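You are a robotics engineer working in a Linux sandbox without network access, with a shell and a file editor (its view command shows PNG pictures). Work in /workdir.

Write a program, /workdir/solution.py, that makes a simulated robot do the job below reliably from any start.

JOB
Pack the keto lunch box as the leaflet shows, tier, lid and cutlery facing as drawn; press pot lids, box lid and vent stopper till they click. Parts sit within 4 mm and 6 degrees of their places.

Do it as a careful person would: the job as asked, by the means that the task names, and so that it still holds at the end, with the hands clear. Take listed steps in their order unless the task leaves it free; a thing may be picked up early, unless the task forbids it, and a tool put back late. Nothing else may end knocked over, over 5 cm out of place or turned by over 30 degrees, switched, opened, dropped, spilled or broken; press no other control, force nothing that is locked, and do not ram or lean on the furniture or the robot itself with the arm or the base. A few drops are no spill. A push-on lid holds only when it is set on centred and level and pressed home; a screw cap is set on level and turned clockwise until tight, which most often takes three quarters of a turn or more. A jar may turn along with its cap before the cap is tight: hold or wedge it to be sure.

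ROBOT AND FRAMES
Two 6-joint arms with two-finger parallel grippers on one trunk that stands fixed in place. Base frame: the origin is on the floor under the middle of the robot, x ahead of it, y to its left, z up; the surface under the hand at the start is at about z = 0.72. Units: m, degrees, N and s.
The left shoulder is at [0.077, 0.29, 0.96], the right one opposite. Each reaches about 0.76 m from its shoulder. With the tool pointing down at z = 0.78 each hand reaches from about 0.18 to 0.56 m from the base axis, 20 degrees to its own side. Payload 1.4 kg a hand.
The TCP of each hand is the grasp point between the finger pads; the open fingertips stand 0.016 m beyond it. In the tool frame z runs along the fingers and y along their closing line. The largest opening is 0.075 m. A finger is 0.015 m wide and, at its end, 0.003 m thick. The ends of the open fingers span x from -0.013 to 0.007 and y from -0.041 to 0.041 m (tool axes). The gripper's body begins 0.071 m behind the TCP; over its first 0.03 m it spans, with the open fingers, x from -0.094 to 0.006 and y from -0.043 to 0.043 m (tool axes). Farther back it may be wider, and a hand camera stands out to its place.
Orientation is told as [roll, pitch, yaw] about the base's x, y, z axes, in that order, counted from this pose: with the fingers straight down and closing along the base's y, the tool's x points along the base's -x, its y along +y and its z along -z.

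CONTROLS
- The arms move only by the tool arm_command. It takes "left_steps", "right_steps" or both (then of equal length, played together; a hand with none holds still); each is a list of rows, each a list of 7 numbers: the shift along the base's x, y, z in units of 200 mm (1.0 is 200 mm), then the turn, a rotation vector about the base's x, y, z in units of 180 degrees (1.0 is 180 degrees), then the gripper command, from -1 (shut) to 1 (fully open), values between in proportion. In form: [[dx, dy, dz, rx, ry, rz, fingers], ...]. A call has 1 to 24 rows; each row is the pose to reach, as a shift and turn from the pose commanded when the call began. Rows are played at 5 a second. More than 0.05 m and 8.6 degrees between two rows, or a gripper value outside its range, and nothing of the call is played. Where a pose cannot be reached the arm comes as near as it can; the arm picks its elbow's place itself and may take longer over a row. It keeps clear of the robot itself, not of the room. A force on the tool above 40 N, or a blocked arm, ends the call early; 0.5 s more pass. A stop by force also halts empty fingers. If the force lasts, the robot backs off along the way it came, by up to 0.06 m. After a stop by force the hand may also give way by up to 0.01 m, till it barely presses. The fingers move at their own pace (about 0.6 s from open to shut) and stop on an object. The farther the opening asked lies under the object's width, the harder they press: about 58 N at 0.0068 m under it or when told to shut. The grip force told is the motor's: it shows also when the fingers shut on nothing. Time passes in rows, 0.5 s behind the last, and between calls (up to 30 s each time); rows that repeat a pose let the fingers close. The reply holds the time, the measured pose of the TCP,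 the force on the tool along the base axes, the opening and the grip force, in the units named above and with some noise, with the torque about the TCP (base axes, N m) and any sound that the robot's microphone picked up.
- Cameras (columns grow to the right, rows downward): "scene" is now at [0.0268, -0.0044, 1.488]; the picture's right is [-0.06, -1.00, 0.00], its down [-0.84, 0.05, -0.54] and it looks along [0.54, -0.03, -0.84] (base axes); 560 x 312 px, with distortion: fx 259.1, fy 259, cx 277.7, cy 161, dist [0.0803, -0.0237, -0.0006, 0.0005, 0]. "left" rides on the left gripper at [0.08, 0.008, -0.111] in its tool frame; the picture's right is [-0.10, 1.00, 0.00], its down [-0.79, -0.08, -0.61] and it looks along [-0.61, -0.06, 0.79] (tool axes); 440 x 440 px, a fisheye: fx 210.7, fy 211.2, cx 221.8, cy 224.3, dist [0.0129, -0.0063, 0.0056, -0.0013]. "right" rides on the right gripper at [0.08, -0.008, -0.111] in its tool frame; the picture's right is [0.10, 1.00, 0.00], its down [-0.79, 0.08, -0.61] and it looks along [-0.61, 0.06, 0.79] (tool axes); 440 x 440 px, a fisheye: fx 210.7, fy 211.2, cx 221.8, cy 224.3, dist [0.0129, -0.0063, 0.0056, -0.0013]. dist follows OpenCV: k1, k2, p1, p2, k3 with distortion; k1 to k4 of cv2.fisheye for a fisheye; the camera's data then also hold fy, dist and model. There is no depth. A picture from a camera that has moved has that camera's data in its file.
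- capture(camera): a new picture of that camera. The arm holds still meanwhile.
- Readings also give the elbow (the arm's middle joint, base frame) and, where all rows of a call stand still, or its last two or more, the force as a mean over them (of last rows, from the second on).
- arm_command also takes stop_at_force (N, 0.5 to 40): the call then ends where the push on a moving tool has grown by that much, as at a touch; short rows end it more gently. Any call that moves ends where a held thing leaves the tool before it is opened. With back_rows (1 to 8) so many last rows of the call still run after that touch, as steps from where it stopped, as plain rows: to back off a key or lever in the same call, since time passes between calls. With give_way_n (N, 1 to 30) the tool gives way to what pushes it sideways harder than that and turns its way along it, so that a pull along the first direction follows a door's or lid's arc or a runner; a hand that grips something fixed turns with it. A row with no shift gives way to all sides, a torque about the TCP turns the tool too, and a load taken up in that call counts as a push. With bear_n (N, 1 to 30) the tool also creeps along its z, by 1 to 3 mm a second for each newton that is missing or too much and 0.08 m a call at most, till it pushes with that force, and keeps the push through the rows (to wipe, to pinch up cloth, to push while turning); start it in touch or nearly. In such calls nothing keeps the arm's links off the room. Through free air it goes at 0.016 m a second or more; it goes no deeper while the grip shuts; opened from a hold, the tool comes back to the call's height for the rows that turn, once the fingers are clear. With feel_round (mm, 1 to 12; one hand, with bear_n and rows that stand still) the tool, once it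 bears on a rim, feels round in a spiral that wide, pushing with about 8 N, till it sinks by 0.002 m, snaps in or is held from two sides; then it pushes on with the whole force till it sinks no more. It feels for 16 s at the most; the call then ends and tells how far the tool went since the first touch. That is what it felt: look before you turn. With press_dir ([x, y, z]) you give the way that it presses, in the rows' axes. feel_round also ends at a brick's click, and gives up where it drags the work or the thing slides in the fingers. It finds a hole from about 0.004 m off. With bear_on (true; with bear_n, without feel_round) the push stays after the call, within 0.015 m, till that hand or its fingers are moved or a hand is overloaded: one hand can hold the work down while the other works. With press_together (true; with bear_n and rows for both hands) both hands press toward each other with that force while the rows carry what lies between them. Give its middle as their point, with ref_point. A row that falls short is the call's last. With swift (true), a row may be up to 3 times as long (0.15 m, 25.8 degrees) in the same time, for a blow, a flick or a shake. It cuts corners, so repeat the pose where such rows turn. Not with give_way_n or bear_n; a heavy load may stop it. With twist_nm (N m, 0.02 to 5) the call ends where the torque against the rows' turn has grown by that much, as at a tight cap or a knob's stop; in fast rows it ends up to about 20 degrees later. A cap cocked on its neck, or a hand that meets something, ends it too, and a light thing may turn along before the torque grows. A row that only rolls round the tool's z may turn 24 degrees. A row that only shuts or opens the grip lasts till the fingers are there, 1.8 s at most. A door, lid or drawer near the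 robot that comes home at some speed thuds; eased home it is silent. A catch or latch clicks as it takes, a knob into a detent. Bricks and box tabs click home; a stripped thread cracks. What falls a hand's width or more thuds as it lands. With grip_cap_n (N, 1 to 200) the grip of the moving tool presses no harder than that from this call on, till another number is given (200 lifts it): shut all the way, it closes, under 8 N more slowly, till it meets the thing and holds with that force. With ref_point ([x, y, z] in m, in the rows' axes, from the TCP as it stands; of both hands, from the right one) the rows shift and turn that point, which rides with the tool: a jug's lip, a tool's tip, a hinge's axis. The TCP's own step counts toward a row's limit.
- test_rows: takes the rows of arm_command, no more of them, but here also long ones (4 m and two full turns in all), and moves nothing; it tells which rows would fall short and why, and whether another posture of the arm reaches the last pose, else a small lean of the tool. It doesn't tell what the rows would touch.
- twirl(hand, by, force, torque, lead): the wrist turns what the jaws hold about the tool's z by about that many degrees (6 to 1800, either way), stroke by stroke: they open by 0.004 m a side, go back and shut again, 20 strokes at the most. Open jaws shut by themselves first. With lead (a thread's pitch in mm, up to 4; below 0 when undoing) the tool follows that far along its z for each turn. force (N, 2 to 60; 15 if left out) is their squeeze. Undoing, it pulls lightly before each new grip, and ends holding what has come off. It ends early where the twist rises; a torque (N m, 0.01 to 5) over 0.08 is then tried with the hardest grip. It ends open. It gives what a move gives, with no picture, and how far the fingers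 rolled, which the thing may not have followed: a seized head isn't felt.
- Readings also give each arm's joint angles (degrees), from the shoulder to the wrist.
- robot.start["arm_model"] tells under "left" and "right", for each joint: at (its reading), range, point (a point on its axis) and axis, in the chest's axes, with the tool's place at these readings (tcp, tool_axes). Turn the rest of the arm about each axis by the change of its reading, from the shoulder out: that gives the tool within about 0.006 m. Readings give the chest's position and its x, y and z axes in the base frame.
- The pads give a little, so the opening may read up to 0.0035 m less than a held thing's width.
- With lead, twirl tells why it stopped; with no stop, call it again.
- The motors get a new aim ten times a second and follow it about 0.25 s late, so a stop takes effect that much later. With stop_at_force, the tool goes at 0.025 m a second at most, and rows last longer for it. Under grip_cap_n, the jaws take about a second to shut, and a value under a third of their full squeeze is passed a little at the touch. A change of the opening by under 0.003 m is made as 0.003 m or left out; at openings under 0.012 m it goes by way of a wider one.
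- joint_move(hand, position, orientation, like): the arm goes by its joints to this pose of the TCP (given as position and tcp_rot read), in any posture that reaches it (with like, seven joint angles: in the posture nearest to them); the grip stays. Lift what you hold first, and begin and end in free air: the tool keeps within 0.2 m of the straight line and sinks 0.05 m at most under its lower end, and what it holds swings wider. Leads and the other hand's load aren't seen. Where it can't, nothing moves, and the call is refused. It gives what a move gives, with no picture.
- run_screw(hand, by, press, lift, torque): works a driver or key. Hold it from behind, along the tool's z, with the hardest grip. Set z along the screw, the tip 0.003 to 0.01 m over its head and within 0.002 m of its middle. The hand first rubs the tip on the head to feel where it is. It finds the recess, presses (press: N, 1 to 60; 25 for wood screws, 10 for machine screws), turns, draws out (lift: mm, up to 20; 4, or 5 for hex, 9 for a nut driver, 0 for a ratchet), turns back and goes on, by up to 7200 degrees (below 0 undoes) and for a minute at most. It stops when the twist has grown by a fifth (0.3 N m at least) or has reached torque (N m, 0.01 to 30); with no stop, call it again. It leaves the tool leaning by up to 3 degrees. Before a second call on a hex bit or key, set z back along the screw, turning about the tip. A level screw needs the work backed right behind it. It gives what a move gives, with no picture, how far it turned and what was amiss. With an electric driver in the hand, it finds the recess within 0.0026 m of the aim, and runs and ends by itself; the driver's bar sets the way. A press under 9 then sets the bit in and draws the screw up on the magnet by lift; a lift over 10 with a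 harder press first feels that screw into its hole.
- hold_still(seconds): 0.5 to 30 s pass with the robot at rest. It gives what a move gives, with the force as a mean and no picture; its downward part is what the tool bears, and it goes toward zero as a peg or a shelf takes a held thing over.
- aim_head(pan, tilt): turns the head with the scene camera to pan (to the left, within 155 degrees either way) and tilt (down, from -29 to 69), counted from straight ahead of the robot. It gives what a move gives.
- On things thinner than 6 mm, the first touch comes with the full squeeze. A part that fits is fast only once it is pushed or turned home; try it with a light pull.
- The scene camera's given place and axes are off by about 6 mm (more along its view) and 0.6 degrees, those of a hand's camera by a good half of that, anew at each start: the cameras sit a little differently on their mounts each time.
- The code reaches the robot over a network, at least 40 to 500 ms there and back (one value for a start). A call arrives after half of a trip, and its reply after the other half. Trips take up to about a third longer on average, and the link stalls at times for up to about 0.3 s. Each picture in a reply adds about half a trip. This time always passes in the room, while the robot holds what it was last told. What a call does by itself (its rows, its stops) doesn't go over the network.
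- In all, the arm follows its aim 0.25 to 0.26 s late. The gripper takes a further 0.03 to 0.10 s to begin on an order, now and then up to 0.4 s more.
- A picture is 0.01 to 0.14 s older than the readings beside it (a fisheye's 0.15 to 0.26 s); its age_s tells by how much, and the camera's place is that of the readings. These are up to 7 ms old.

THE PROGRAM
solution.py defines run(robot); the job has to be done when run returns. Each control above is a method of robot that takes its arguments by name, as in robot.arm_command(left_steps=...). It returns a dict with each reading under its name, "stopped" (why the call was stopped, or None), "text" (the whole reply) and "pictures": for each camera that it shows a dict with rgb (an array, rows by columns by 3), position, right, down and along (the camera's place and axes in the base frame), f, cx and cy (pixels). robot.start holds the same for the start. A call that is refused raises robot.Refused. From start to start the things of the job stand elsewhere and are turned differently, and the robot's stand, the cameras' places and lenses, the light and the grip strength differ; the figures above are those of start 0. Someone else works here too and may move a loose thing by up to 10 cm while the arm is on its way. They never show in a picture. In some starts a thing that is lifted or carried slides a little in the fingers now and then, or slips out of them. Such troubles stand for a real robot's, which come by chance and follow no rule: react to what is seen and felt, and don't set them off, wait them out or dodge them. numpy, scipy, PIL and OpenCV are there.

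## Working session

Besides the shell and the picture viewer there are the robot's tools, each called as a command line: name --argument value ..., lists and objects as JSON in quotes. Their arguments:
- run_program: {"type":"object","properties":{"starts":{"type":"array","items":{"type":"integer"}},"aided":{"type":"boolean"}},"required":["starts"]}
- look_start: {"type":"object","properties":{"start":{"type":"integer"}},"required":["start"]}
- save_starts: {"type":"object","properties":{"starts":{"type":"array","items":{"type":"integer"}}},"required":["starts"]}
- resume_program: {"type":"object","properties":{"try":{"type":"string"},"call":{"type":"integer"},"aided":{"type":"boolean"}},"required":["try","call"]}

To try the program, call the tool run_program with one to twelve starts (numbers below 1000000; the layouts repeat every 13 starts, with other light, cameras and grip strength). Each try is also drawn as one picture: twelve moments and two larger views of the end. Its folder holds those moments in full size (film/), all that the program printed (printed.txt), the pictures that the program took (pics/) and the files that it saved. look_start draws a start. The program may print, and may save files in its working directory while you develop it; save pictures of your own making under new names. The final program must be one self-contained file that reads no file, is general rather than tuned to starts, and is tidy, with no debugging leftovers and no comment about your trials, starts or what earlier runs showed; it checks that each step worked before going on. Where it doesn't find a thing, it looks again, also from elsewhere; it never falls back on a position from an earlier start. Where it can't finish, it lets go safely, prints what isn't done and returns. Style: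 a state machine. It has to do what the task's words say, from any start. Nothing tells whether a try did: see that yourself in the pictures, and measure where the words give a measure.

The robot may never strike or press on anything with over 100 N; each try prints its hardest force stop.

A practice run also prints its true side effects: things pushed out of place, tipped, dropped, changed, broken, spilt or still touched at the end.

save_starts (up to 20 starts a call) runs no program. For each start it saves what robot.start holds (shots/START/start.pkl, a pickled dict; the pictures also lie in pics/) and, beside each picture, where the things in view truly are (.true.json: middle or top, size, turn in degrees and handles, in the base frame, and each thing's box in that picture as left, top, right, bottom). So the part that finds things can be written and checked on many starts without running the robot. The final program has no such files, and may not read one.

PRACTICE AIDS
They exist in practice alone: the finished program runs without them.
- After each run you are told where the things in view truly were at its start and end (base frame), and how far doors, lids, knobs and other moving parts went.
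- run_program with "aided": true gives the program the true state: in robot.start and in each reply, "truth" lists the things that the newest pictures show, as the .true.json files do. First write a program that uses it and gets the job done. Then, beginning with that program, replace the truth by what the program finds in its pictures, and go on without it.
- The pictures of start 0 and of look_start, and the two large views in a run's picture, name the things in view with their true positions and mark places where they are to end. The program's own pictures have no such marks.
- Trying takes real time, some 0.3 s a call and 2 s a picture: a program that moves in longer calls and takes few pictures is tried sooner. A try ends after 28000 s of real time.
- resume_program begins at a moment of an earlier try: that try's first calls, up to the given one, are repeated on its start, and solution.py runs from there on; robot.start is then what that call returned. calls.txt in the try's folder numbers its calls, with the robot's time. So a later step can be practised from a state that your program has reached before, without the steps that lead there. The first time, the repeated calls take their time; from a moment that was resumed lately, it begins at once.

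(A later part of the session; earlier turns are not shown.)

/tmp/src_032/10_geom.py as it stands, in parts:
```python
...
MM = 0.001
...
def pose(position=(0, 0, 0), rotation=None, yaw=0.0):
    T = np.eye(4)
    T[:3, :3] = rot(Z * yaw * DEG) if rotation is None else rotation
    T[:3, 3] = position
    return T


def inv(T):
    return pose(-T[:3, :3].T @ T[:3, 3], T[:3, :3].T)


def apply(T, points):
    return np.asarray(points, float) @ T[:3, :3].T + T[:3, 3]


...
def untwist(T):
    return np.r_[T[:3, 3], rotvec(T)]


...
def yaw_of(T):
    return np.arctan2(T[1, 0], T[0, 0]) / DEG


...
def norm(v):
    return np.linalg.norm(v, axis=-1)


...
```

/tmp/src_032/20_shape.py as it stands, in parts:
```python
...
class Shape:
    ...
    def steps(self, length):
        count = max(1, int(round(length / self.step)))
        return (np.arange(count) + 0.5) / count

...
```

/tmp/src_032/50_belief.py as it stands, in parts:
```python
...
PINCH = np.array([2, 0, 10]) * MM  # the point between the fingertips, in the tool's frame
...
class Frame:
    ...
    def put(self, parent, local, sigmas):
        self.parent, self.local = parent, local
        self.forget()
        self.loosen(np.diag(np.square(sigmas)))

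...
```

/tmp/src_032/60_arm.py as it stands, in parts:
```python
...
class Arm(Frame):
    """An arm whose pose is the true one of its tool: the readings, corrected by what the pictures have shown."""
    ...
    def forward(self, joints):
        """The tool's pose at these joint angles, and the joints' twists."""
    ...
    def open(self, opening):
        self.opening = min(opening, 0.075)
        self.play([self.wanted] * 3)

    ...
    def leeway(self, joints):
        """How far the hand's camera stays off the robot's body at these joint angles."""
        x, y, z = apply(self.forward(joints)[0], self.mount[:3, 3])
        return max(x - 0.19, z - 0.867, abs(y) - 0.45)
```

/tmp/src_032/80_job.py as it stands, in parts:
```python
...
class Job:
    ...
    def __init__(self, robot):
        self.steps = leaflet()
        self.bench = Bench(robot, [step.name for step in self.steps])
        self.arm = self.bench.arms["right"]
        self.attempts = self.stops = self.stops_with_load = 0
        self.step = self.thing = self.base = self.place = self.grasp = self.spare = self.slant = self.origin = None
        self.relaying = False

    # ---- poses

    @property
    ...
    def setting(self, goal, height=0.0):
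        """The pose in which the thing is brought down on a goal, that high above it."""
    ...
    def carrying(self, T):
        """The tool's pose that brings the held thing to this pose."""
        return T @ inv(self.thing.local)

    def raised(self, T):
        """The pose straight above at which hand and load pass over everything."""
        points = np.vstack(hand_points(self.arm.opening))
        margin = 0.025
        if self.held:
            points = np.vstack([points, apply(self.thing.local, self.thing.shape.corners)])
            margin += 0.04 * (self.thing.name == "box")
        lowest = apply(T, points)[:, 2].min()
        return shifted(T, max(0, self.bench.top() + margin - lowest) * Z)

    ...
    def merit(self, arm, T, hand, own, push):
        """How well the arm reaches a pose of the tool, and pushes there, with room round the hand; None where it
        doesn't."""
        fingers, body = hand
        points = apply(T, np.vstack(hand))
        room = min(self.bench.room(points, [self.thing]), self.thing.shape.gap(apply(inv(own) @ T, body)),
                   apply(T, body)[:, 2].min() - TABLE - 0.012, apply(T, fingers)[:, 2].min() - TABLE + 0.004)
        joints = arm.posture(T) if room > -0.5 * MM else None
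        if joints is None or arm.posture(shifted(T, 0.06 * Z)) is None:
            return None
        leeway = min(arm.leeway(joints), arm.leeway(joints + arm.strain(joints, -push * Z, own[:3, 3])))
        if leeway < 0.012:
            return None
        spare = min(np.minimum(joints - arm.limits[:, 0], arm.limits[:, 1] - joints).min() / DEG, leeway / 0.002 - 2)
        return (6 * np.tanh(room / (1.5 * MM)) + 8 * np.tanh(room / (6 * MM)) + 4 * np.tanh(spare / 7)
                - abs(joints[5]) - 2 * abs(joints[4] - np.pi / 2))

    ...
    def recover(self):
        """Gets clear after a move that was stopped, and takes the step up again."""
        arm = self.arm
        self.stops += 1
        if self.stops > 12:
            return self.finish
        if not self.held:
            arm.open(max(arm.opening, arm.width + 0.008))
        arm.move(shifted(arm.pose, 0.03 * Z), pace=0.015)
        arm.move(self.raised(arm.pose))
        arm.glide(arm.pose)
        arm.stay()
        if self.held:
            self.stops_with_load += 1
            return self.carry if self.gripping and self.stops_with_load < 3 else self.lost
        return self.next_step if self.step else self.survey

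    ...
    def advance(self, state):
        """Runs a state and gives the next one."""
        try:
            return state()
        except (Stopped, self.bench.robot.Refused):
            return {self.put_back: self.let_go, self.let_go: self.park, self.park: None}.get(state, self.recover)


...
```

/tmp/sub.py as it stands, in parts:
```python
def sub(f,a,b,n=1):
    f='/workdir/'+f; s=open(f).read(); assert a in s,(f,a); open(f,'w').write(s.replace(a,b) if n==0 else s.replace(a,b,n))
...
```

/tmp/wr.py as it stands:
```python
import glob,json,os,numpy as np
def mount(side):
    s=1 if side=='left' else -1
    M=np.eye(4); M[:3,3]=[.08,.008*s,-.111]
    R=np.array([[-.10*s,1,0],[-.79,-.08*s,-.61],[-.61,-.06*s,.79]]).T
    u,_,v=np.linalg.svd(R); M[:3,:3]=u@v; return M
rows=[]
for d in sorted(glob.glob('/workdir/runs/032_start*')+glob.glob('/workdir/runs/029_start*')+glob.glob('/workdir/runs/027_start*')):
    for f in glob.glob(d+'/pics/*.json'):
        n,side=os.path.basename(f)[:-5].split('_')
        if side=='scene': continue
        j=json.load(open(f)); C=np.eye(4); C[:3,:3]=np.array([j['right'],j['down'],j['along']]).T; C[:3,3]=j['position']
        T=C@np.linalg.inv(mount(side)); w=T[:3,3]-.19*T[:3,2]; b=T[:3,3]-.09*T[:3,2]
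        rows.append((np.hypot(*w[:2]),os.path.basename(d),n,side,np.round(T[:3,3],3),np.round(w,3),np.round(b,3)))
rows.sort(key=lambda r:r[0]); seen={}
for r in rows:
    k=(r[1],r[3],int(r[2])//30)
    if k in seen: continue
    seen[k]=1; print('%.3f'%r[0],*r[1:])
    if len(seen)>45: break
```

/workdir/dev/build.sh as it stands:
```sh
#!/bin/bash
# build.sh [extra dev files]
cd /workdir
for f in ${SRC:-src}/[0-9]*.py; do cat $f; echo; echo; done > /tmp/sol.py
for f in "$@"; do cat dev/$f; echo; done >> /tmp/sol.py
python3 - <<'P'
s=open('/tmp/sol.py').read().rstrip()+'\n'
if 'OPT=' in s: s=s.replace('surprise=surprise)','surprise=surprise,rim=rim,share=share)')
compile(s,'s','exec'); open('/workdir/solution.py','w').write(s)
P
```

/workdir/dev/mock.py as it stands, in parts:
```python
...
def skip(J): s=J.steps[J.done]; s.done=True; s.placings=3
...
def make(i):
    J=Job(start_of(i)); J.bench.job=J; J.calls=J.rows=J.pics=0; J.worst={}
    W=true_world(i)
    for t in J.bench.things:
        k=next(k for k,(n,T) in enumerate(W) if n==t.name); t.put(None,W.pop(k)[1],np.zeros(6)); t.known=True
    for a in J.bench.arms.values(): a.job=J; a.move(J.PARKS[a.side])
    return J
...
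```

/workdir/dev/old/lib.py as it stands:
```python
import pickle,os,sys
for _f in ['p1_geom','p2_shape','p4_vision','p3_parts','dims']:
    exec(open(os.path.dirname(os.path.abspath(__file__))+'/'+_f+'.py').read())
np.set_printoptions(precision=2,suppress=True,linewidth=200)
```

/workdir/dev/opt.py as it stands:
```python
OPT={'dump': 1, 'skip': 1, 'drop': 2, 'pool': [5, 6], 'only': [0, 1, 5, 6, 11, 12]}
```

```bash
cd /workdir && cat dev/mk.py; cat /tmp/sub.py; ls dev; sed -n 1,200p dev/hook*.py 2>/dev/null | head -220
```

```text
# mk.py [key=value ...]  sets={start:[steps]}  resume=run:call
import sys,pickle,base64,glob,os
O={}
for a in sys.argv[1:]:
    k,v=a.split('=',1)
    if k=='sets': O[k]={tuple(pickle.load(open(f'/workdir/shots/{s}/start.pkl','rb'))['left_position']):l for s,l in eval(v).items()}
    elif k=='resume':
        r,c=v.split(':'); O[k]=base64.b64encode(open(glob.glob(f'/workdir/runs/{r}*')[0]+f'/s{int(c):04d}.pkl','rb').read()).decode(); O['call']=int(c)
    else: O[k]=eval(v)
open('/workdir/dev/opt.py','w').write('OPT='+repr(O)+'\n'); os.system('/workdir/dev/build.sh hook.py opt.py')
def sub(f,a,b,n=1):
    f='/workdir/'+f; s=open(f).read(); assert a in s,(f,a); open(f,'w').write(s.replace(a,b) if n==0 else s.replace(a,b,n))
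def between(f,a,b,new):
    f='/workdir/'+f; s=open(f).read(); i=s.index(a); j=s.index(b,i) if b else len(s); open(f,'w').write(s[:i]+new+s[j:])
D1.pkl
D2.pkl
ba.py
ba2.pkl
ba3.py
build.sh
ck.py
cmp.py
crop.py
ds.py
ex_dither.py
ex_geo.py
ex_press.py
ex_probe.py
ex_side.py
fit1.py
gal.py
gl.py
hand.py
hook.py
inter.py
leaf.npy
lg.sh
lib.py
mk.py
mkparts.py
mkviews.py
mock.py
mock2.py
mont.py
moved.py
ms.py
mv.py
old
opt.py
ov.py
parts_t.txt
pc.py
plans.py
probe.pkl
raw.py
rck.py
rck.sh
reg.py
reg2.py
reg3.py
rel.py
rw.py
seq.py
sm.py
t1.py
t10.py
t11.py
t12.py
t13.py
t14.py
t15.py
t16.py
t17.py
t2.py
t20.py
t21.py
t22.py
t23.py
t24.py
t3.py
t30.py
t31.py
t32.py
t33.py
t34.py
t35.py
t36.py
t37.py
t38.py
t39.py
t4.py
t47.py
t5.py
t50.py
t51.py
t6.py
t60.py
t61.py
t62.py
t7.py
t70.py
t71.py
t72.py
t73.py
t74.py
t75.py
t8.py
t80.py
t81.py
t82.py
t9.py
track.py
views.pkl
zoom.py
zz.py
import os, pickle, time, traceback, builtins
np.set_printoptions(precision=1,suppress=True,linewidth=200)
NAMES={'upper tier':'tier','dip pot':'pot','hard boiled egg':'egg','waxed cheese round':'cheese','lunch fork':'fork','lunch spoon':'spoon','egg cradle':'cradle'}
LOG=None if globals().get('OFFLINE') else open('log.txt','w')
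def log(*a): builtins.print(*a,file=LOG,flush=True)
def show(d): return f'{d[:3]*1e3}{d[3:]/DEG}'
Job.done=property(lambda J:next((i for i,s in enumerate(J.steps) if not s.done),21))
DROP=[]
class Spy:
    def __init__(s,r): s.r=r; s.start=r.start; s.Refused=r.Refused; s.n=0; s.truth=r.start.get('truth'); s.t=0; s.data=[]; s.tape=[]
    def __getattr__(s,name):
        def call(**k):
            if DROP and name=='arm_command':
                n,w=DROP.pop()
                for r in next(v for a,v in k.items() if 'steps' in a)[n:]: r[6]=min(1,w/0.0375-1)
            rep=getattr(s.r,name)(**k); s.n+=1; s.truth=rep.get('truth') or s.truth; s.t=rep.get('t',s.t)
            if OPT.get('tape'): s.tape.append((name,k,rep))
            if name in('arm_command','joint_move'):
                extra=[l for l in rep['text'].split('\n') if l.strip() and not l.startswith(('t:','left_','right_','chest ','head pan','left joints','right joints','truth'))]; s.F=rep['right_force']
                o={a:b for a,b in k.items() if 'steps' not in a}; h='left' if 'left_steps' in k or k.get('hand')=='left' else 'right'
                if extra or o: log(f'    #{s.n}',o,extra,'w',rep[h+'_gripper_width'],'g',rep[h+'_finger_force'],'F',rep[h+'_force'])
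                if OPT.get('trace'):
                    c=s.r.capture(camera='right'); s.n+=1
                    log('   trace',s.n,len(k.get('right_steps',[])),rep['right_position'],rep['right_tcp_rot'],rep['right_gripper_width'],rep['right_force'],[(u['name'][:3],u['centre'],u['tilt']) for u in c['truth'] if u['centre'][0]<.4 and 'egg' in u['name']])
            return rep
        return call
FITS=[]
_fit=Belief.fit
def fit_(self,picture,*a,**k):
    f=_fit(self,picture,*a,**k)
    if f:
        key=tuple(id(t) for t in a[1]); FITS[:]=[x for x in FITS if x[0]!=key]; FITS.append((key,f))
    return f
Belief.fit=fit_
_look=Bench.look
def look_(self,arm,*sus,**k):
    del FITS[:]; before=[t.local for t in sus]; cam0=arm.pose if arm else np.eye(4)
    _look(self,arm,*sus,**k); spy=self.robot; J=spy.job
    im=cv2.resize((self.picture.rgb*1.25)[...,::-1].clip(0,255).astype(np.uint8),None,fx=1.5,fy=1.5,interpolation=cv2.INTER_CUBIC)
    for p,f in FITS:
        for q,w in zip(f.rim.pixel,f.share): cv2.circle(im,tuple(int(v) for v in ((q+.5)*1.5-.5)*16),10,(0,255,0) if w>.5 else (0,0,255),-1,cv2.LINE_AA,4)
    cv2.putText(im,f'{spy.n} {spy.state}',(5,18),0,.6,(255,255,255)); cv2.imwrite(f'o{spy.n:04d}.jpg',im[:500])
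    msg=f'  look #{spy.n} cam{(arm.position-cam0[:3,3])*1e3 if arm else ""}'
    for t,b in zip(sus,before):
        msg+=f' | {t.name} {t.shown} {t.match:.2f} d{show(untwist(inv(b)@t.local))}'
    if J.thing is not None and J.thing.known and spy.truth:
        c=apply(J.thing.pose,Z*J.thing.shape.high[2]/2); tr=[t for t in spy.truth if NAMES.get(t['name'],t['name'])==J.thing.name]
        if tr:
            t=min(tr,key=lambda t:norm(c-t['centre'])); msg+=f" | err{(c-t['centre'])*1e3} tilt {tilt_of(J.thing.pose):.1f}/{t['tilt']}"
    if J.thing is not None and J.place is not None and spy.state not in('approach','pick','seek','survey'): msg+=' | off'+show(untwist(inv(J.goal)@J.thing.pose))+f' lift {J.thing.lift(J.setting(J.goal))*1e3:.1f} Fz {J.arm.reply[J.arm.side+"_force"][2]} w {J.arm.width*1e3:.1f}'
    log(msg)
Bench.look=look_
_ease=Arm.glide
def glide_(self,goal,*a,**k):
    _ease(self,goal,*a,**k); log(f'    glide #{self.robot.n} miss',show(self.miss(goal)),'bias',show(self.bias),'F',self.reply[self.side+'_force'])
Arm.glide=glide_
for _n in('press','rub'):
    def _w(n,f):
        def g(self,goal,*a): f(self,goal,*a); log(f'    {n} #{self.robot.n} {a[0]} N miss',show(self.miss(goal)),'F',self.reply[self.side+'_force'])
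        return g
    setattr(Arm,_n,_w(_n,getattr(Arm,_n)))
def report(J,spy):
    for t in J.bench.things:
        c=apply(t.pose,Z*t.shape.high[2]/2); tr=[u for u in (spy.start.get('truth') or []) if NAMES.get(u['name'],u['name'])==t.name]
        log('   ',t.name,t.known,c*1e3,f'{yaw_of(t.pose):.1f}',(c-min(tr,key=lambda u:norm(c-u['centre']))['centre'])*1e3 if tr else '')
import io,zlib,base64,sys,types
class Pk(pickle.Pickler):
    def persistent_id(s,o):
        if isinstance(o,Spy): return ('spy',)
        if isinstance(o,Shape): return ('shape',next((n for n,v in SHAPES.items() if v is o),int(np.sign(o.middle[1]))))
        if isinstance(o,Picture): return ('pic',{**o.__dict__,'raw':None,'rgb':cv2.imencode('.png',o.raw)[1].tobytes()})
def dumps(o): f=io.BytesIO(); Pk(f).dump(o); return zlib.compress(f.getvalue(),1)
def loads(b,spy=None):
    class Un(pickle.Unpickler):
        def find_class(s,m,n): return globals()[n] if m==Job.__module__ or m=='<run_path>' else super().find_class(m,n)
        def persistent_load(s,p):
            if p[0]=='spy': return spy
            if p[0]=='shape': return SHAPES[p[1]] if p[1] in SHAPES else finger_shape(p[1])
            o=Picture.__new__(Picture); o.__dict__.update(p[1]); o.raw=cv2.imdecode(np.frombuffer(o.rgb,np.uint8),1); o.rgb=np.minimum(o.raw/np.float32(o.light),np.float32(255/np.max(o.light))); return o
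    return Un(io.BytesIO(zlib.decompress(b))).load()
_pi=Picture.__init__
def pi_(s,d,light=1.0): _pi(s,d,light); s.light=light; s.raw=np.asarray(d['rgb'],np.uint8)
Picture.__init__=pi_
_cap=Bench.capture
def cap_(self,arm=None):
    _cap(self,arm)
    if OPT.get('dump'): open(f'l{self.robot.n:04d}.pkl','wb').write(dumps((self.robot.job,self.robot.state,self.robot.truth)))
Bench.capture=cap_
def run(robot):
    m=types.ModuleType(Job.__module__); m.__dict__.update(globals()); sys.modules[Job.__module__]=m
    spy=Spy(robot); spy.state=''; t0=time.time()
    if 'resume' in OPT:
        J,name=loads(base64.b64decode(OPT['resume']),spy); spy.job=J; spy.n=OPT['call']; state=getattr(J,OPT.get('state',name))
        for a,b in zip(J.steps,leaflet()): a.place,a.entry,a.tip=b.place,b.entry,b.tip
        J.only=OPT.get('only',getattr(J,'only',None))
    else:
        J=spy.job=Job(spy); state=J.survey
        J.only=OPT.get('sets',{}).get(tuple(robot.start['left_position']),OPT.get('only'))
    rng=np.random.default_rng(int(abs(np.array(robot.start['left_position'])).sum()*1e4+abs(np.array(robot.start['right_position'])).sum()*1e7))
    FORCE={}
    if OPT.get('force'):
        FORCE={int(rng.choice([11,12])):'retry', int(rng.choice([3,9,10,13,17,18,19])):'retry'}
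        if rng.random()<.5: FORCE[int(rng.choice([4,5,7,11,12,14,20]))]='lost'
        log('FORCE',FORCE)
    DROPS=[]
    if OPT.get('drop'):
        pool=OPT.get('pool',list(range(1,21))); DROPS=[int(i) for i in rng.choice(pool,OPT['drop'],replace=False)]; log('DROPS',sorted(DROPS))
        if OPT.get('stat'): J.only=[0,1]+DROPS
    dropped=None
    def where(J):
        c=apply(J.thing.pose,Z*J.thing.shape.high[2]/2)
        return [(u['centre'],u['yaw'],u['tilt']) for u in spy.truth or [] if NAMES.get(u['name'],u['name'])==J.thing.name]
    try:
        while state:
            if state.__name__=='lower' and J.base is not None and J.done in FORCE:
                how=FORCE.pop(J.done); log('FORCED',how); J.attempts=1; state=getattr(J,how)
            if state.__name__=='carry' and J.done in DROPS:
                DROPS.remove(J.done); dropped=J.done; a=J.arm; n=int(rng.integers(1,4)); log('BEFORE',J.done,J.thing.name,where(J))
                path=a.route(a.wanted,a.solve(J.raised(a.pose),a.wanted)[0]); DROP.append((n,a.width+.014))
                try: a.play((path+path[-1:]*4)[:n+3])
                except Stopped: pass
                log('DROPPED',J.done,'row',n,'of',len(path),'height %.0f'%((J.thing.position-J.origin[:3,3])[2]*1e3)); state=J.recover; J.stops-=1; J.sought=0
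            if dropped==J.done and spy.state=='seek':
                J.sought+=1; log('AFTER',J.done,J.thing.name,'truth',where(J),'belief',J.thing.known,apply(J.thing.pose,Z*J.thing.shape.high[2]/2)*1e3,'tilt %.0f yaw %.0f'%(tilt_of(J.thing.pose),yaw_of(J.thing.pose)))
            if OPT.get('stat') and dropped==J.done and J.done>1 and getattr(J,'sought',0) and (state.__name__ in('seek','approach','give_up')):
                log('RESULT',J.done,J.thing.name,state.__name__); J.step.done=True; J.step.placings=3; state=J.next_step
            spy.state=state.__name__
            if spy.state=='next_step':
                for i,s_ in enumerate(J.steps):
                    if J.only and i not in J.only: s_.done=True; s_.placings=3
            if spy.state=='finish' and OPT.get('skip') and J.done<21 and J.done and not J.held and J.stops<=12:
                k=J.done; log('SKIPPED',k); builtins.print('SKIPPED',k)
                for i,s_ in enumerate(J.steps):
                    if i==k or (s_.base is not None and (s_.base==k or J.steps[s_.base].base==k)): s_.done=True; s_.placings=3
                state=J.next_step; continue
            if spy.state in('next_step','align','press','lower'):
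                open(f's{spy.n:04d}.pkl','wb').write(dumps((J,spy.state)))
                if J.done>=OPT.get('stop',99): break
            log(f'{spy.state} {J.done} {J.thing.name if J.thing else ""} #{spy.n} t={spy.t:.0f} real={time.time()-t0:.0f}')
            state=J.advance(state)
            if spy.state=='survey': report(J,spy)
            if spy.state=='check': log('  errors',' '.join(f'{i}:{error(s_):.2f}' for i,s_ in enumerate(J.steps) if s_.thing and s_.base is not None and s_.thing.parent and (s_ is J.step or s_.name in SLIDING)))
            if spy.state=='check' and spy.truth:
                for t in spy.truth:
                    if NAMES.get(t['name'],t['name'])==J.thing.name and norm(np.array(t['centre'])-J.thing.position)<.08: log('  truth',t['centre'],t['foot_top_z'],t['yaw'],t['tilt'])
            if spy.state=='plan' and J.grasp is not None:
                T=J.taking; U=J.goal@J.grasp
                log('  grasp',J.arm.side,'lean %.0f'%np.degrees(np.arcsin(-T[2,0])),'yaw %.0f -> %.0f'%(wrap(yaw_of(T)+180),wrap(yaw_of(U)+180)),T[:3,3]*1e3,U[:3,3]*1e3)
    except Exception as e:
        log(traceback.format_exc()); builtins.print('CRASH',repr(e))
    builtins.print('done',J.done,'real %.0f'%(time.time()-t0))
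```

```bash
cd /workdir && sed -i 's/^rows.sort.*/rows=[r for r in rows if r[5][0]<.235 and abs(r[5][1])<.3]; rows.sort(key=lambda r:abs(r[5][1])); seen={}/; s/len(seen)>45/len(seen)>22/' /tmp/wr.py && timeout 200 python3 /tmp/wr.py; sed -n '/^def leaflet/,/^class Bench/p' solution.py | head -40
```

```text
0.236 027_start70 404 right [0.288 0.039 0.83 ] [ 0.233 -0.037  0.996] [0.262 0.003 0.909]
0.222 032_start92 635 left [0.199 0.032 0.777] [0.203 0.089 0.958] [0.201 0.059 0.863]
0.225 032_start92 622 left [0.2   0.033 0.85 ] [0.205 0.091 1.031] [0.203 0.061 0.936]
0.222 032_start92 577 left [0.198 0.034 0.846] [0.203 0.091 1.028] [0.2   0.061 0.932]
0.223 032_start92 521 left [0.198 0.037 0.846] [0.203 0.092 1.028] [0.2   0.063 0.932]
0.225 032_start92 502 left [0.2   0.04  0.843] [0.205 0.092 1.026] [0.203 0.065 0.93 ]
0.223 032_start92 568 left [0.199 0.035 0.847] [0.203 0.093 1.028] [0.201 0.062 0.932]
def leaflet():
    """The steps in their order. A base is given by the number of its step; x runs to the right, y to the back."""
    steps = [step("box", None, (0, 0, 0), 15),
             step("cradle", 0, (0, 0, 4), 8), step("ice pack", 0, (80, 0, 4), 9, tip=9, play=2.8),
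             step("pot", 0, (-80.1, 35.8, 4), 10), step("pot", 0, (-80.1, -35.8, 4), 10),
             step("egg", 1, (0, 36, 1.5), 10), step("egg", 1, (0, -36, 1.5), 10),
             step("cheese", 0, (80, 35.5, 22), 7), step("cheese", 0, (80, -35.5, 22), 7),
             step("pot lid", 3, (0, 0, 33), 11, True), step("pot lid", 4, (0, 0, 33), 11, True),
             step("divider", 0, (-39.7, 0, 4), 80), step("divider", 0, (39.7, 0, 4), 80),
             step("tier", 0, (0, 0, 66), 11),
             step("almond cup", 13, (-78, 0, 8.7), 10), step("olive cup", 13, (0, 0, 8.7), 10),
             step("blueberry cup", 13, (78, 0, 8.7), 10),
             step("lid", 13, (0, 0, 42), 12, True),
             step("stopper", 17, (96, 0, 8.3), 12, True),
             step("spoon", 17, (0, 46, 15.6), 13), step("fork", 17, (0, -46, 15.6), 13)]
    for one in steps:
        if one.name == "divider":
            one.place = one.place @ pose(yaw=90)
    return steps


# ---------------------------------------------------------------- seeing

def around(thing, reach):
    x, y = thing.position[:2]
    return x - reach, x + reach, y - reach, y + reach


class Bench:
```

```bash
cd /workdir && cat > /tmp/e.py <<'EOF'
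exec(open('/tmp/sub.py').read())
sub('src/60_arm.py','''        return max(x - 0.19, z - 0.867, abs(y) - 0.45)
''','''        return max(x - 0.19, z - 0.867, abs(y) - 0.45)

    def cramped(self, joints):
        """Whether the wrist meets the robot's chest at these joint angles."""
        x, y, _ = apply(self.forward(joints)[0], -0.19 * Z)
        return x < 0.22 and abs(y) < 0.2
''')
sub('src/80_job.py','        if leeway < 0.012:\n','        if leeway < 0.012 or arm.cramped(joints):\n')
sub('src/80_job.py','''        return (6 * np.tanh(room / (1.5 * MM)) + 8 * np.tanh(room / (6 * MM)) + 4 * np.tanh(spare / 7)
                - abs(joints[5]) - 2 * abs(joints[4] - np.pi / 2))''','''        failures = sum(norm(untwist(inv(T) @ B) * [1, 1, 1, 0.04, 0.04, 0.04]) < 0.05 for B in self.blocked)
        return (6 * np.tanh(room / (1.5 * MM)) + 8 * np.tanh(room / (6 * MM)) + 4 * np.tanh(spare / 7)
                - abs(joints[5]) - 2 * abs(joints[4] - np.pi / 2) - 5 * failures)''')
sub('src/80_job.py','''        self.relaying = False

    # ---- poses''','''        self.relaying = False
        self.blocked = []  # poses of the tool on the way to which a load was stopped again and again

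    # ---- poses''')
sub('src/80_job.py','''        if self.held:
            self.stops_with_load += 1
            return self.carry if self.gripping and self.stops_with_load < 3 else self.lost
        return self.next_step if self.step else self.survey
''','''        if not self.held:
            return self.next_step if self.step else self.survey
        self.stops_with_load += 1
        if self.gripping and self.stops_with_load < 3:
            return self.carry
        if self.gripping:
            self.blocked.append(self.carrying(self.goal))
        return self.lost
''')
EOF
python3 /tmp/e.py && diff -r /tmp/src_032 src; cat dev/mock2.py; cat dev/mock.py | head -120
```

```text
diff -r /tmp/src_032/60_arm.py src/60_arm.py
284a285,289
> 
>     def cramped(self, joints):
>         """Whether the wrist meets the robot's chest at these joint angles."""
>         x, y, _ = apply(self.forward(joints)[0], -0.19 * Z)
>         return x < 0.22 and abs(y) < 0.2
diff -r /tmp/src_032/80_job.py src/80_job.py
18a19
>         self.blocked = []  # poses of the tool on the way to which a load was stopped again and again
141c142
<         if leeway < 0.012:
---
>         if leeway < 0.012 or arm.cramped(joints):
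143a145
>         failures = sum(norm(untwist(inv(T) @ B) * [1, 1, 1, 0.04, 0.04, 0.04]) < 0.05 for B in self.blocked)
145c147
<                 - abs(joints[5]) - 2 * abs(joints[4] - np.pi / 2))
---
>                 - abs(joints[5]) - 2 * abs(joints[4] - np.pi / 2) - 5 * failures)
439,442c441,448
<         if self.held:
<             self.stops_with_load += 1
<             return self.carry if self.gripping and self.stops_with_load < 3 else self.lost
<         return self.next_step if self.step else self.survey
---
>         if not self.held:
>             return self.next_step if self.step else self.survey
>         self.stops_with_load += 1
>         if self.gripping and self.stops_with_load < 3:
>             return self.carry
>         if self.gripping:
>             self.blocked.append(self.carrying(self.goal))
>         return self.lost
"""every loose thing is moved at its first approach; reports planned near-collisions. mock2.py seed layouts..."""
from mock import *
import mock
rng=np.random.default_rng(int(sys.argv[1]))
def clear(J,t,T):
    P=apply(T,np.vstack([t.shape.edges[:,:3],t.shape.corners]))
    if P[:,0].min()<.25 or P[:,0].max()>.70 or P[:,1].min()<-.63: return False
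    if J.bench.room(P,[t])<.004: return False
    return all(o is t or t.shape.gap(apply(inv(T)@o.pose,np.vstack([o.shape.edges[:,:3],o.shape.corners])))>.004 for o in J.bench.known)
_play=Arm.play
def play(self,path,**o):
    J=self.job
    if getattr(J,'state','') in('approach','seek','plan','check') and not J.held and len(path)!=24:
        H=np.vstack(hand_points(self.opening)); worst=9
        for q in path:
            self.wanted=self.ordered=self.joints=q; self.correct(0); P=apply(self.pose,H)
            if P[:,2].min()<J.bench.top()+.012: worst=min(worst,J.bench.room(P))
        if worst<.012: print('   NEAR',J.state,J.done,J.thing.name,round(worst*1e3),flush=True)
    _play(self,path,**o)
Arm.play=play
Bench.find=lambda *a,**k:None
for i in map(int,sys.argv[2:]):
    J=make(i); state=J.next_step; t0=time.time(); moved=set(); line=''
    def look(self,arm,*s,**k):
        for t in self.things: t.shown,t.match=99,1
        t=J.thing
        if J.state=='approach' and J.done not in moved and t.name not in('egg','divider','spoon','fork'):
            moved.add(J.done); T0=t.pose
            for _ in range(200):
                a=rng.uniform(0,6.28); T=pose(T0[:3,3]+rng.uniform(.03,.07)*np.array([np.cos(a),np.sin(a),0]),yaw=yaw_of(T0)+rng.uniform(-25,25))
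                if clear(J,t,T): t.put(None,T,np.zeros(6)); break
    Bench.look=look
    while state:
        J.state=state.__name__
        if J.state=='seek':
            print(i,'NO PLAN',J.done,J.thing.name,(J.thing.position*1e3).round(),flush=True); J.thing.known=True
            if J.done==0: break
            J.thing.put(J.steps[J.step.base].thing,J.step.place,np.zeros(6)); skip(J); state=J.next_step; continue
        state=state()
        if J.state=='check':
            w={k:round(v*1e3) for k,v in J.worst.items()}; J.worst={}
            if w['room']<1 or w['lee']<8 or w.get('load',9)<3 or w.get('tilt',0)<-12: print(i,J.done,J.thing.name,J.relaying,w,flush=True)
    print(i,'done',J.done,'cpu %.0f'%(time.time()-t0),flush=True)
"""kinematic mock: python3 mock.py layouts... [v]"""
from lib import *
V='v' in sys.argv
Job.done=property(lambda J:next((i for i,s in enumerate(J.steps) if not s.done),21))
def skip(J): s=J.steps[J.done]; s.done=True; s.placings=3
def play(self,path,**o):
    J=self.job; J.calls+=(len(path)+23)//24; J.rows+=len(path)
    for q in path:
        self.wanted=self.ordered=self.joints=q; self.correct(0); T=self.pose
        lee=self.leeway(q); J.worst['lee']=min(J.worst.get('lee',1),lee)
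        J.worst['lim']=min(J.worst.get('lim',9),np.minimum(q-self.limits[:,0],self.limits[:,1]-q).min()/DEG/1e3)
        if len(path)!=24 or q is path[-1]:
            r=J.bench.room(apply(T,np.vstack(hand_points(self.width))),[J.thing]); J.worst['room']=min(J.worst.get('room',1),r)
            if r<-.0005 and 'w' in sys.argv: print('   ',J.state,round(r*1e3,1),T[:3,3]*1e3,self.width,[t.name for t in J.bench.known if t is not J.thing and J.bench.room(apply(T,np.vstack(hand_points(self.width))),[u for u in J.bench.known if u is not t])<0])
            if J.held and J.state in('carry',):
                if J.thing.position[2]>.76: J.worst['load']=min(J.worst.get('load',1),J.bench.room(apply(J.thing.pose,J.thing.shape.edges[::3,:3]),[J.thing])); J.worst['tilt']=min(J.worst.get('tilt',0),-tilt_of(J.thing.pose)/1e3)
    w=GRIPS[J.thing.name].width if J.thing else 0
    self.width=max(self.opening,w); self.squeeze=99; self.reply={**self.reply,self.side+'_force':[0,0,40]}
Arm.play=play; Arm.press=lambda s,*a:setattr(s,'clicked',True)
def look(self,arm,*s,**k):
    self.job.calls+=1; self.job.pics+=1
    for t in self.things: t.shown,t.match=99,1
Arm.land=lambda s,g,*a:s.glide(g,12,.8)
Bench.look=look; Bench.face=lambda *a:None
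_sh=Arm.shut
def make(i):
    J=Job(start_of(i)); J.bench.job=J; J.calls=J.rows=J.pics=0; J.worst={}
    W=true_world(i)
    for t in J.bench.things:
        k=next(k for k,(n,T) in enumerate(W) if n==t.name); t.put(None,W.pop(k)[1],np.zeros(6)); t.known=True
    for a in J.bench.arms.values(): a.job=J; a.move(J.PARKS[a.side])
    return J
if __name__=='__main__':
  for i in [int(a) for a in sys.argv[1:] if a.isdigit()]:
    J=make(i); state=J.next_step; t0=time.time(); line=''
    if 'up' in sys.argv: only=[0]+list(range(13,21))
    elif 'low' in sys.argv: only=range(7)
    else: only=range(21)
    while state:
        J.state=state.__name__
        while J.state=='next_step' and J.done<21 and J.done not in only: skip(J)
        if J.state=='seek': print(i,'NO PLAN',J.done,J.thing.name); J.thing.known=True; skip(J); state=J.next_step; continue
        state=state()
        if J.state=='plan' and state==J.approach:
            T=J.thing.pose@J.grasp; U=J.setting(J.goal)@J.grasp; a=J.arm; J.worst={}
            line='%2d %2d %-13s %s lean %3.0f g(%4.0f %4.0f) yaw %4.0f>%4.0f j6 %4.0f>%4.0f'%(i,J.done,J.thing.name,a.side[0],np.degrees(np.arcsin(-T[2,0])),*apply(J.grasp,PINCH)[:2]*1e3,wrap(yaw_of(T)+180),wrap(yaw_of(U)+180),a.posture(T)[5]/DEG,a.posture(U)[5]/DEG)+(' at %s'%(J.goal[:2,3]*1e3).round() if not J.base else '')
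        if J.state=='check':
            w={k:round(v*1e3) for k,v in J.worst.items()}
            if V or w['room']<1 or w['lee']<8 or w.get('load',9)<3: print(line,' '.join(f'{k} {v}' for k,v in w.items()))
    print(i,'calls',J.calls,'pics',J.pics,'rows',J.rows,'cpu %.0f'%(time.time()-t0))
```

```bash
cd /workdir/dev && cat > t83.py <<'EOF'
from mock import *
import mock
_play=Arm.play; _cr=Arm.cramped
def play(self,path,**o):
    for k,q in enumerate(path):
        x,y,_=apply(self.forward(q)[0],-.19*Z)
        if x<.208 and abs(y)<.2 and self.job.state in('align','lower'):
            if k: _play(self,path[:k],**o)
            raise Stopped
    _play(self,path,**o)
Arm.play=play; Arm.stay=lambda s:None if hasattr(s,'wanted') else setattr(s,'wanted',s.joints) or setattr(s,'bias',np.zeros(6)) or setattr(s,'aim',s.pose)
for dx,dy,dyaw in [(0,0,0),(.004,0,0),(.01,.005,-2),(.02,0,-4),(.03,0.01,0),(-.01,.03,-10)]:
  for variant in 'blocked','both':
    Arm.cramped=_cr if variant=='both' else (lambda s,j:False)
    J=make(1); t=next(t for t in J.bench.things if t.name=='tier'); t.put(None,pose(t.position+[dx,dy,0],yaw=yaw_of(t.pose)+dyaw),np.zeros(6))
    state=J.next_step; out=[]
    while state and J.done<14:
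        J.state=state.__name__
        while J.state=='next_step' and J.done<21 and J.done not in (0,13): skip(J)
        if J.state=='seek': out.append('NO PLAN'); break
        state=J.advance(state)
        if J.state=='plan' and state==J.approach and J.done==13:
            U=J.setting(J.goal)@J.grasp; out.append('%s wall %.0f put %s'%(J.arm.side[0],apply(J.grasp,PINCH)[1]*1e3,(U[:2,3]*1e3).round()))
    print(dx,dy,dyaw,variant,'stops',J.stops,'done',J.steps[13].done,out,flush=True)
EOF
timeout 400 python3 t83.py
```

```text
0 0 0 blocked stops 0 done True ['l wall 76 put [351.  41.]', 'r wall 76 put [ 411. -379.]']
0 0 0 both stops 0 done True ['l wall 76 put [351.  41.]', 'r wall 76 put [ 411. -379.]']
0.004 0 0 blocked stops 0 done True ['l wall 76 put [351.  41.]', 'r wall 76 put [ 411. -379.]']
0.004 0 0 both stops 0 done True ['l wall 76 put [351.  41.]', 'r wall 76 put [ 411. -379.]']
0.01 0.005 -2 blocked stops 0 done True ['l wall 76 put [351.  41.]', 'r wall 76 put [ 411. -379.]']
0.01 0.005 -2 both stops 0 done True ['l wall 76 put [351.  41.]', 'r wall 76 put [ 411. -379.]']
0.02 0 -4 blocked stops 0 done True ['l wall 76 put [351.  42.]', 'r wall 76 put [ 411. -379.]']
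0.02 0 -4 both stops 0 done True ['l wall 76 put [351.  42.]', 'r wall 76 put [ 411. -379.]']
Traceback (most recent call last):
  File "/workdir/src/80_job.py", line 480, in advance
    return state()
  File "/workdir/src/80_job.py", line 320, in align
    arm.ease(self.carrying(self.setting(self.goal, self.entry)), within)
    ~~~~~~~~^^^^^^^^^^^^^^^^^^^^^^^^^^^^^^^^^^^^^^^^^^^^^^^^^^^^^^^^^^^^
  File "/workdir/src/60_arm.py", line 253, in ease
    self.glide(goal)
    ~~~~~~~~~~^^^^^^
  File "/workdir/src/60_arm.py", line 211, in glide
    self.shiver(path + [end + strain], shake)
    ~~~~~~~~~~~^^^^^^^^^^^^^^^^^^^^^^^^^^^^^^
  File "/workdir/src/60_arm.py", line 219, in shiver
    self.play([joints + (-1) ** i * amounts[i] * tremor for i, joints in enumerate(path)])
    ~~~~~~~~~^^^^^^^^^^^^^^^^^^^^^^^^^^^^^^^^^^^^^^^^^^^^^^^^^^^^^^^^^^^^^^^^^^^^^^^^^^^^^
  File "/workdir/dev/t83.py", line 9, in play
    raise Stopped
lib.Stopped

During handling of the above exception, another exception occurred:

Traceback (most recent call last):
  File "/workdir/dev/t83.py", line 21, in <module>
    state=J.advance(state)
  File "/workdir/src/80_job.py", line 481, in advance
    except (Stopped, self.bench.robot.Refused):
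                     ^^^^^^^^^^^^^^^^^^^^^^^^
AttributeError: type object 'Rb' has no attribute 'Refused'
```

```bash
cd /workdir/dev && sed -i 's/    state=J.next_step; out=\[\]/    state=J.next_step; out=[]; J.bench.robot.Refused=KeyError/; s/^for dx,dy,dyaw in .*/for dx,dy,dyaw in [(.03,0.01,0),(.04,0,0),(.03,.03,-5),(-.01,.03,-10),(.06,.02,10),(.05,-.02,-15)]:/' t83.py && timeout 400 python3 t83.py
```

```text
0.03 0.01 0 blocked stops 3 done True ['l wall -76 put [198.  42.]', 'l wall 76 put [351.  42.]', 'r wall 76 put [ 411. -379.]']
0.03 0.01 0 both stops 0 done True ['l wall 76 put [351.  42.]', 'r wall 76 put [ 411. -379.]']
0.04 0 0 blocked stops 0 done True ['l wall 76 put [351.  42.]', 'r wall 76 put [ 411. -379.]']
0.04 0 0 both stops 0 done True ['l wall 76 put [351.  42.]', 'r wall 76 put [ 411. -379.]']
0.03 0.03 -5 blocked stops 3 done True ['l wall -76 put [198.  41.]', 'l wall 76 put [351.  42.]', 'r wall 76 put [ 411. -379.]']
0.03 0.03 -5 both stops 0 done True ['l wall 76 put [351.  42.]', 'r wall 76 put [ 411. -379.]']
-0.01 0.03 -10 blocked stops 3 done True ['l wall -76 put [198.  39.]', 'l wall 76 put [351.  41.]', 'r wall 76 put [ 411. -379.]']
-0.01 0.03 -10 both stops 0 done True ['l wall 76 put [351.  41.]', 'r wall 76 put [ 411. -379.]']
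0.06 0.02 10 blocked stops 0 done True ['l wall 76 put [351.  42.]', 'r wall 76 put [ 411. -379.]']
0.06 0.02 10 both stops 0 done True ['l wall 76 put [351.  42.]', 'r wall 76 put [ 411. -379.]']
0.05 -0.02 -15 blocked stops 3 done True ['l wall -76 put [198.  42.]', 'l wall 76 put [351.  44.]', 'r wall 76 put [ 411. -379.]']
0.05 -0.02 -15 both stops 0 done True ['l wall 76 put [351.  44.]', 'r wall 76 put [ 411. -379.]']
```

```bash
cd /workdir/dev && sed 's/^    _play(self,path,\*\*o)$/    c=[apply(self.forward(q)[0],-.19*Z) for q in path]; c=[w for w in c if w[0]<.215 and abs(w[1])<.2]\n    if c: print("   WRIST",getattr(J,"state",""),J.done,self.side,(min(c,key=lambda w:w[0])*1e3).round(),flush=True)\n    _play(self,path,**o)/' mock2.py > mock3.py && (timeout 420 python3 mock3.py 11 1 4 7 10 > /tmp/m1.txt 2>&1 & timeout 420 python3 mock3.py 12 2 5 9 12 > /tmp/m2.txt 2>&1; wait); cat /tmp/m1.txt /tmp/m2.txt
```

```text
1 done 21 cpu 246
4 3 ice pack False {'lee': 43, 'lim': 26, 'room': -1, 'load': 11, 'tilt': -9}
2 done 21 cpu 237
5 3 ice pack False {'lee': 17, 'lim': 25, 'room': -1, 'load': 21, 'tilt': -9}
```

```bash
cd /workdir && dev/build.sh && grep -c -E "OPT|truth|dump|pickle" solution.py; awk 'length>120' solution.py | wc -l; python3 -c "import ast;ast.parse(open('solution.py').read())" && cp solution.py /tmp/final_c.py && diff /tmp/final_b.py /tmp/final_c.py | wc -l
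```

```text
0
0
32
```

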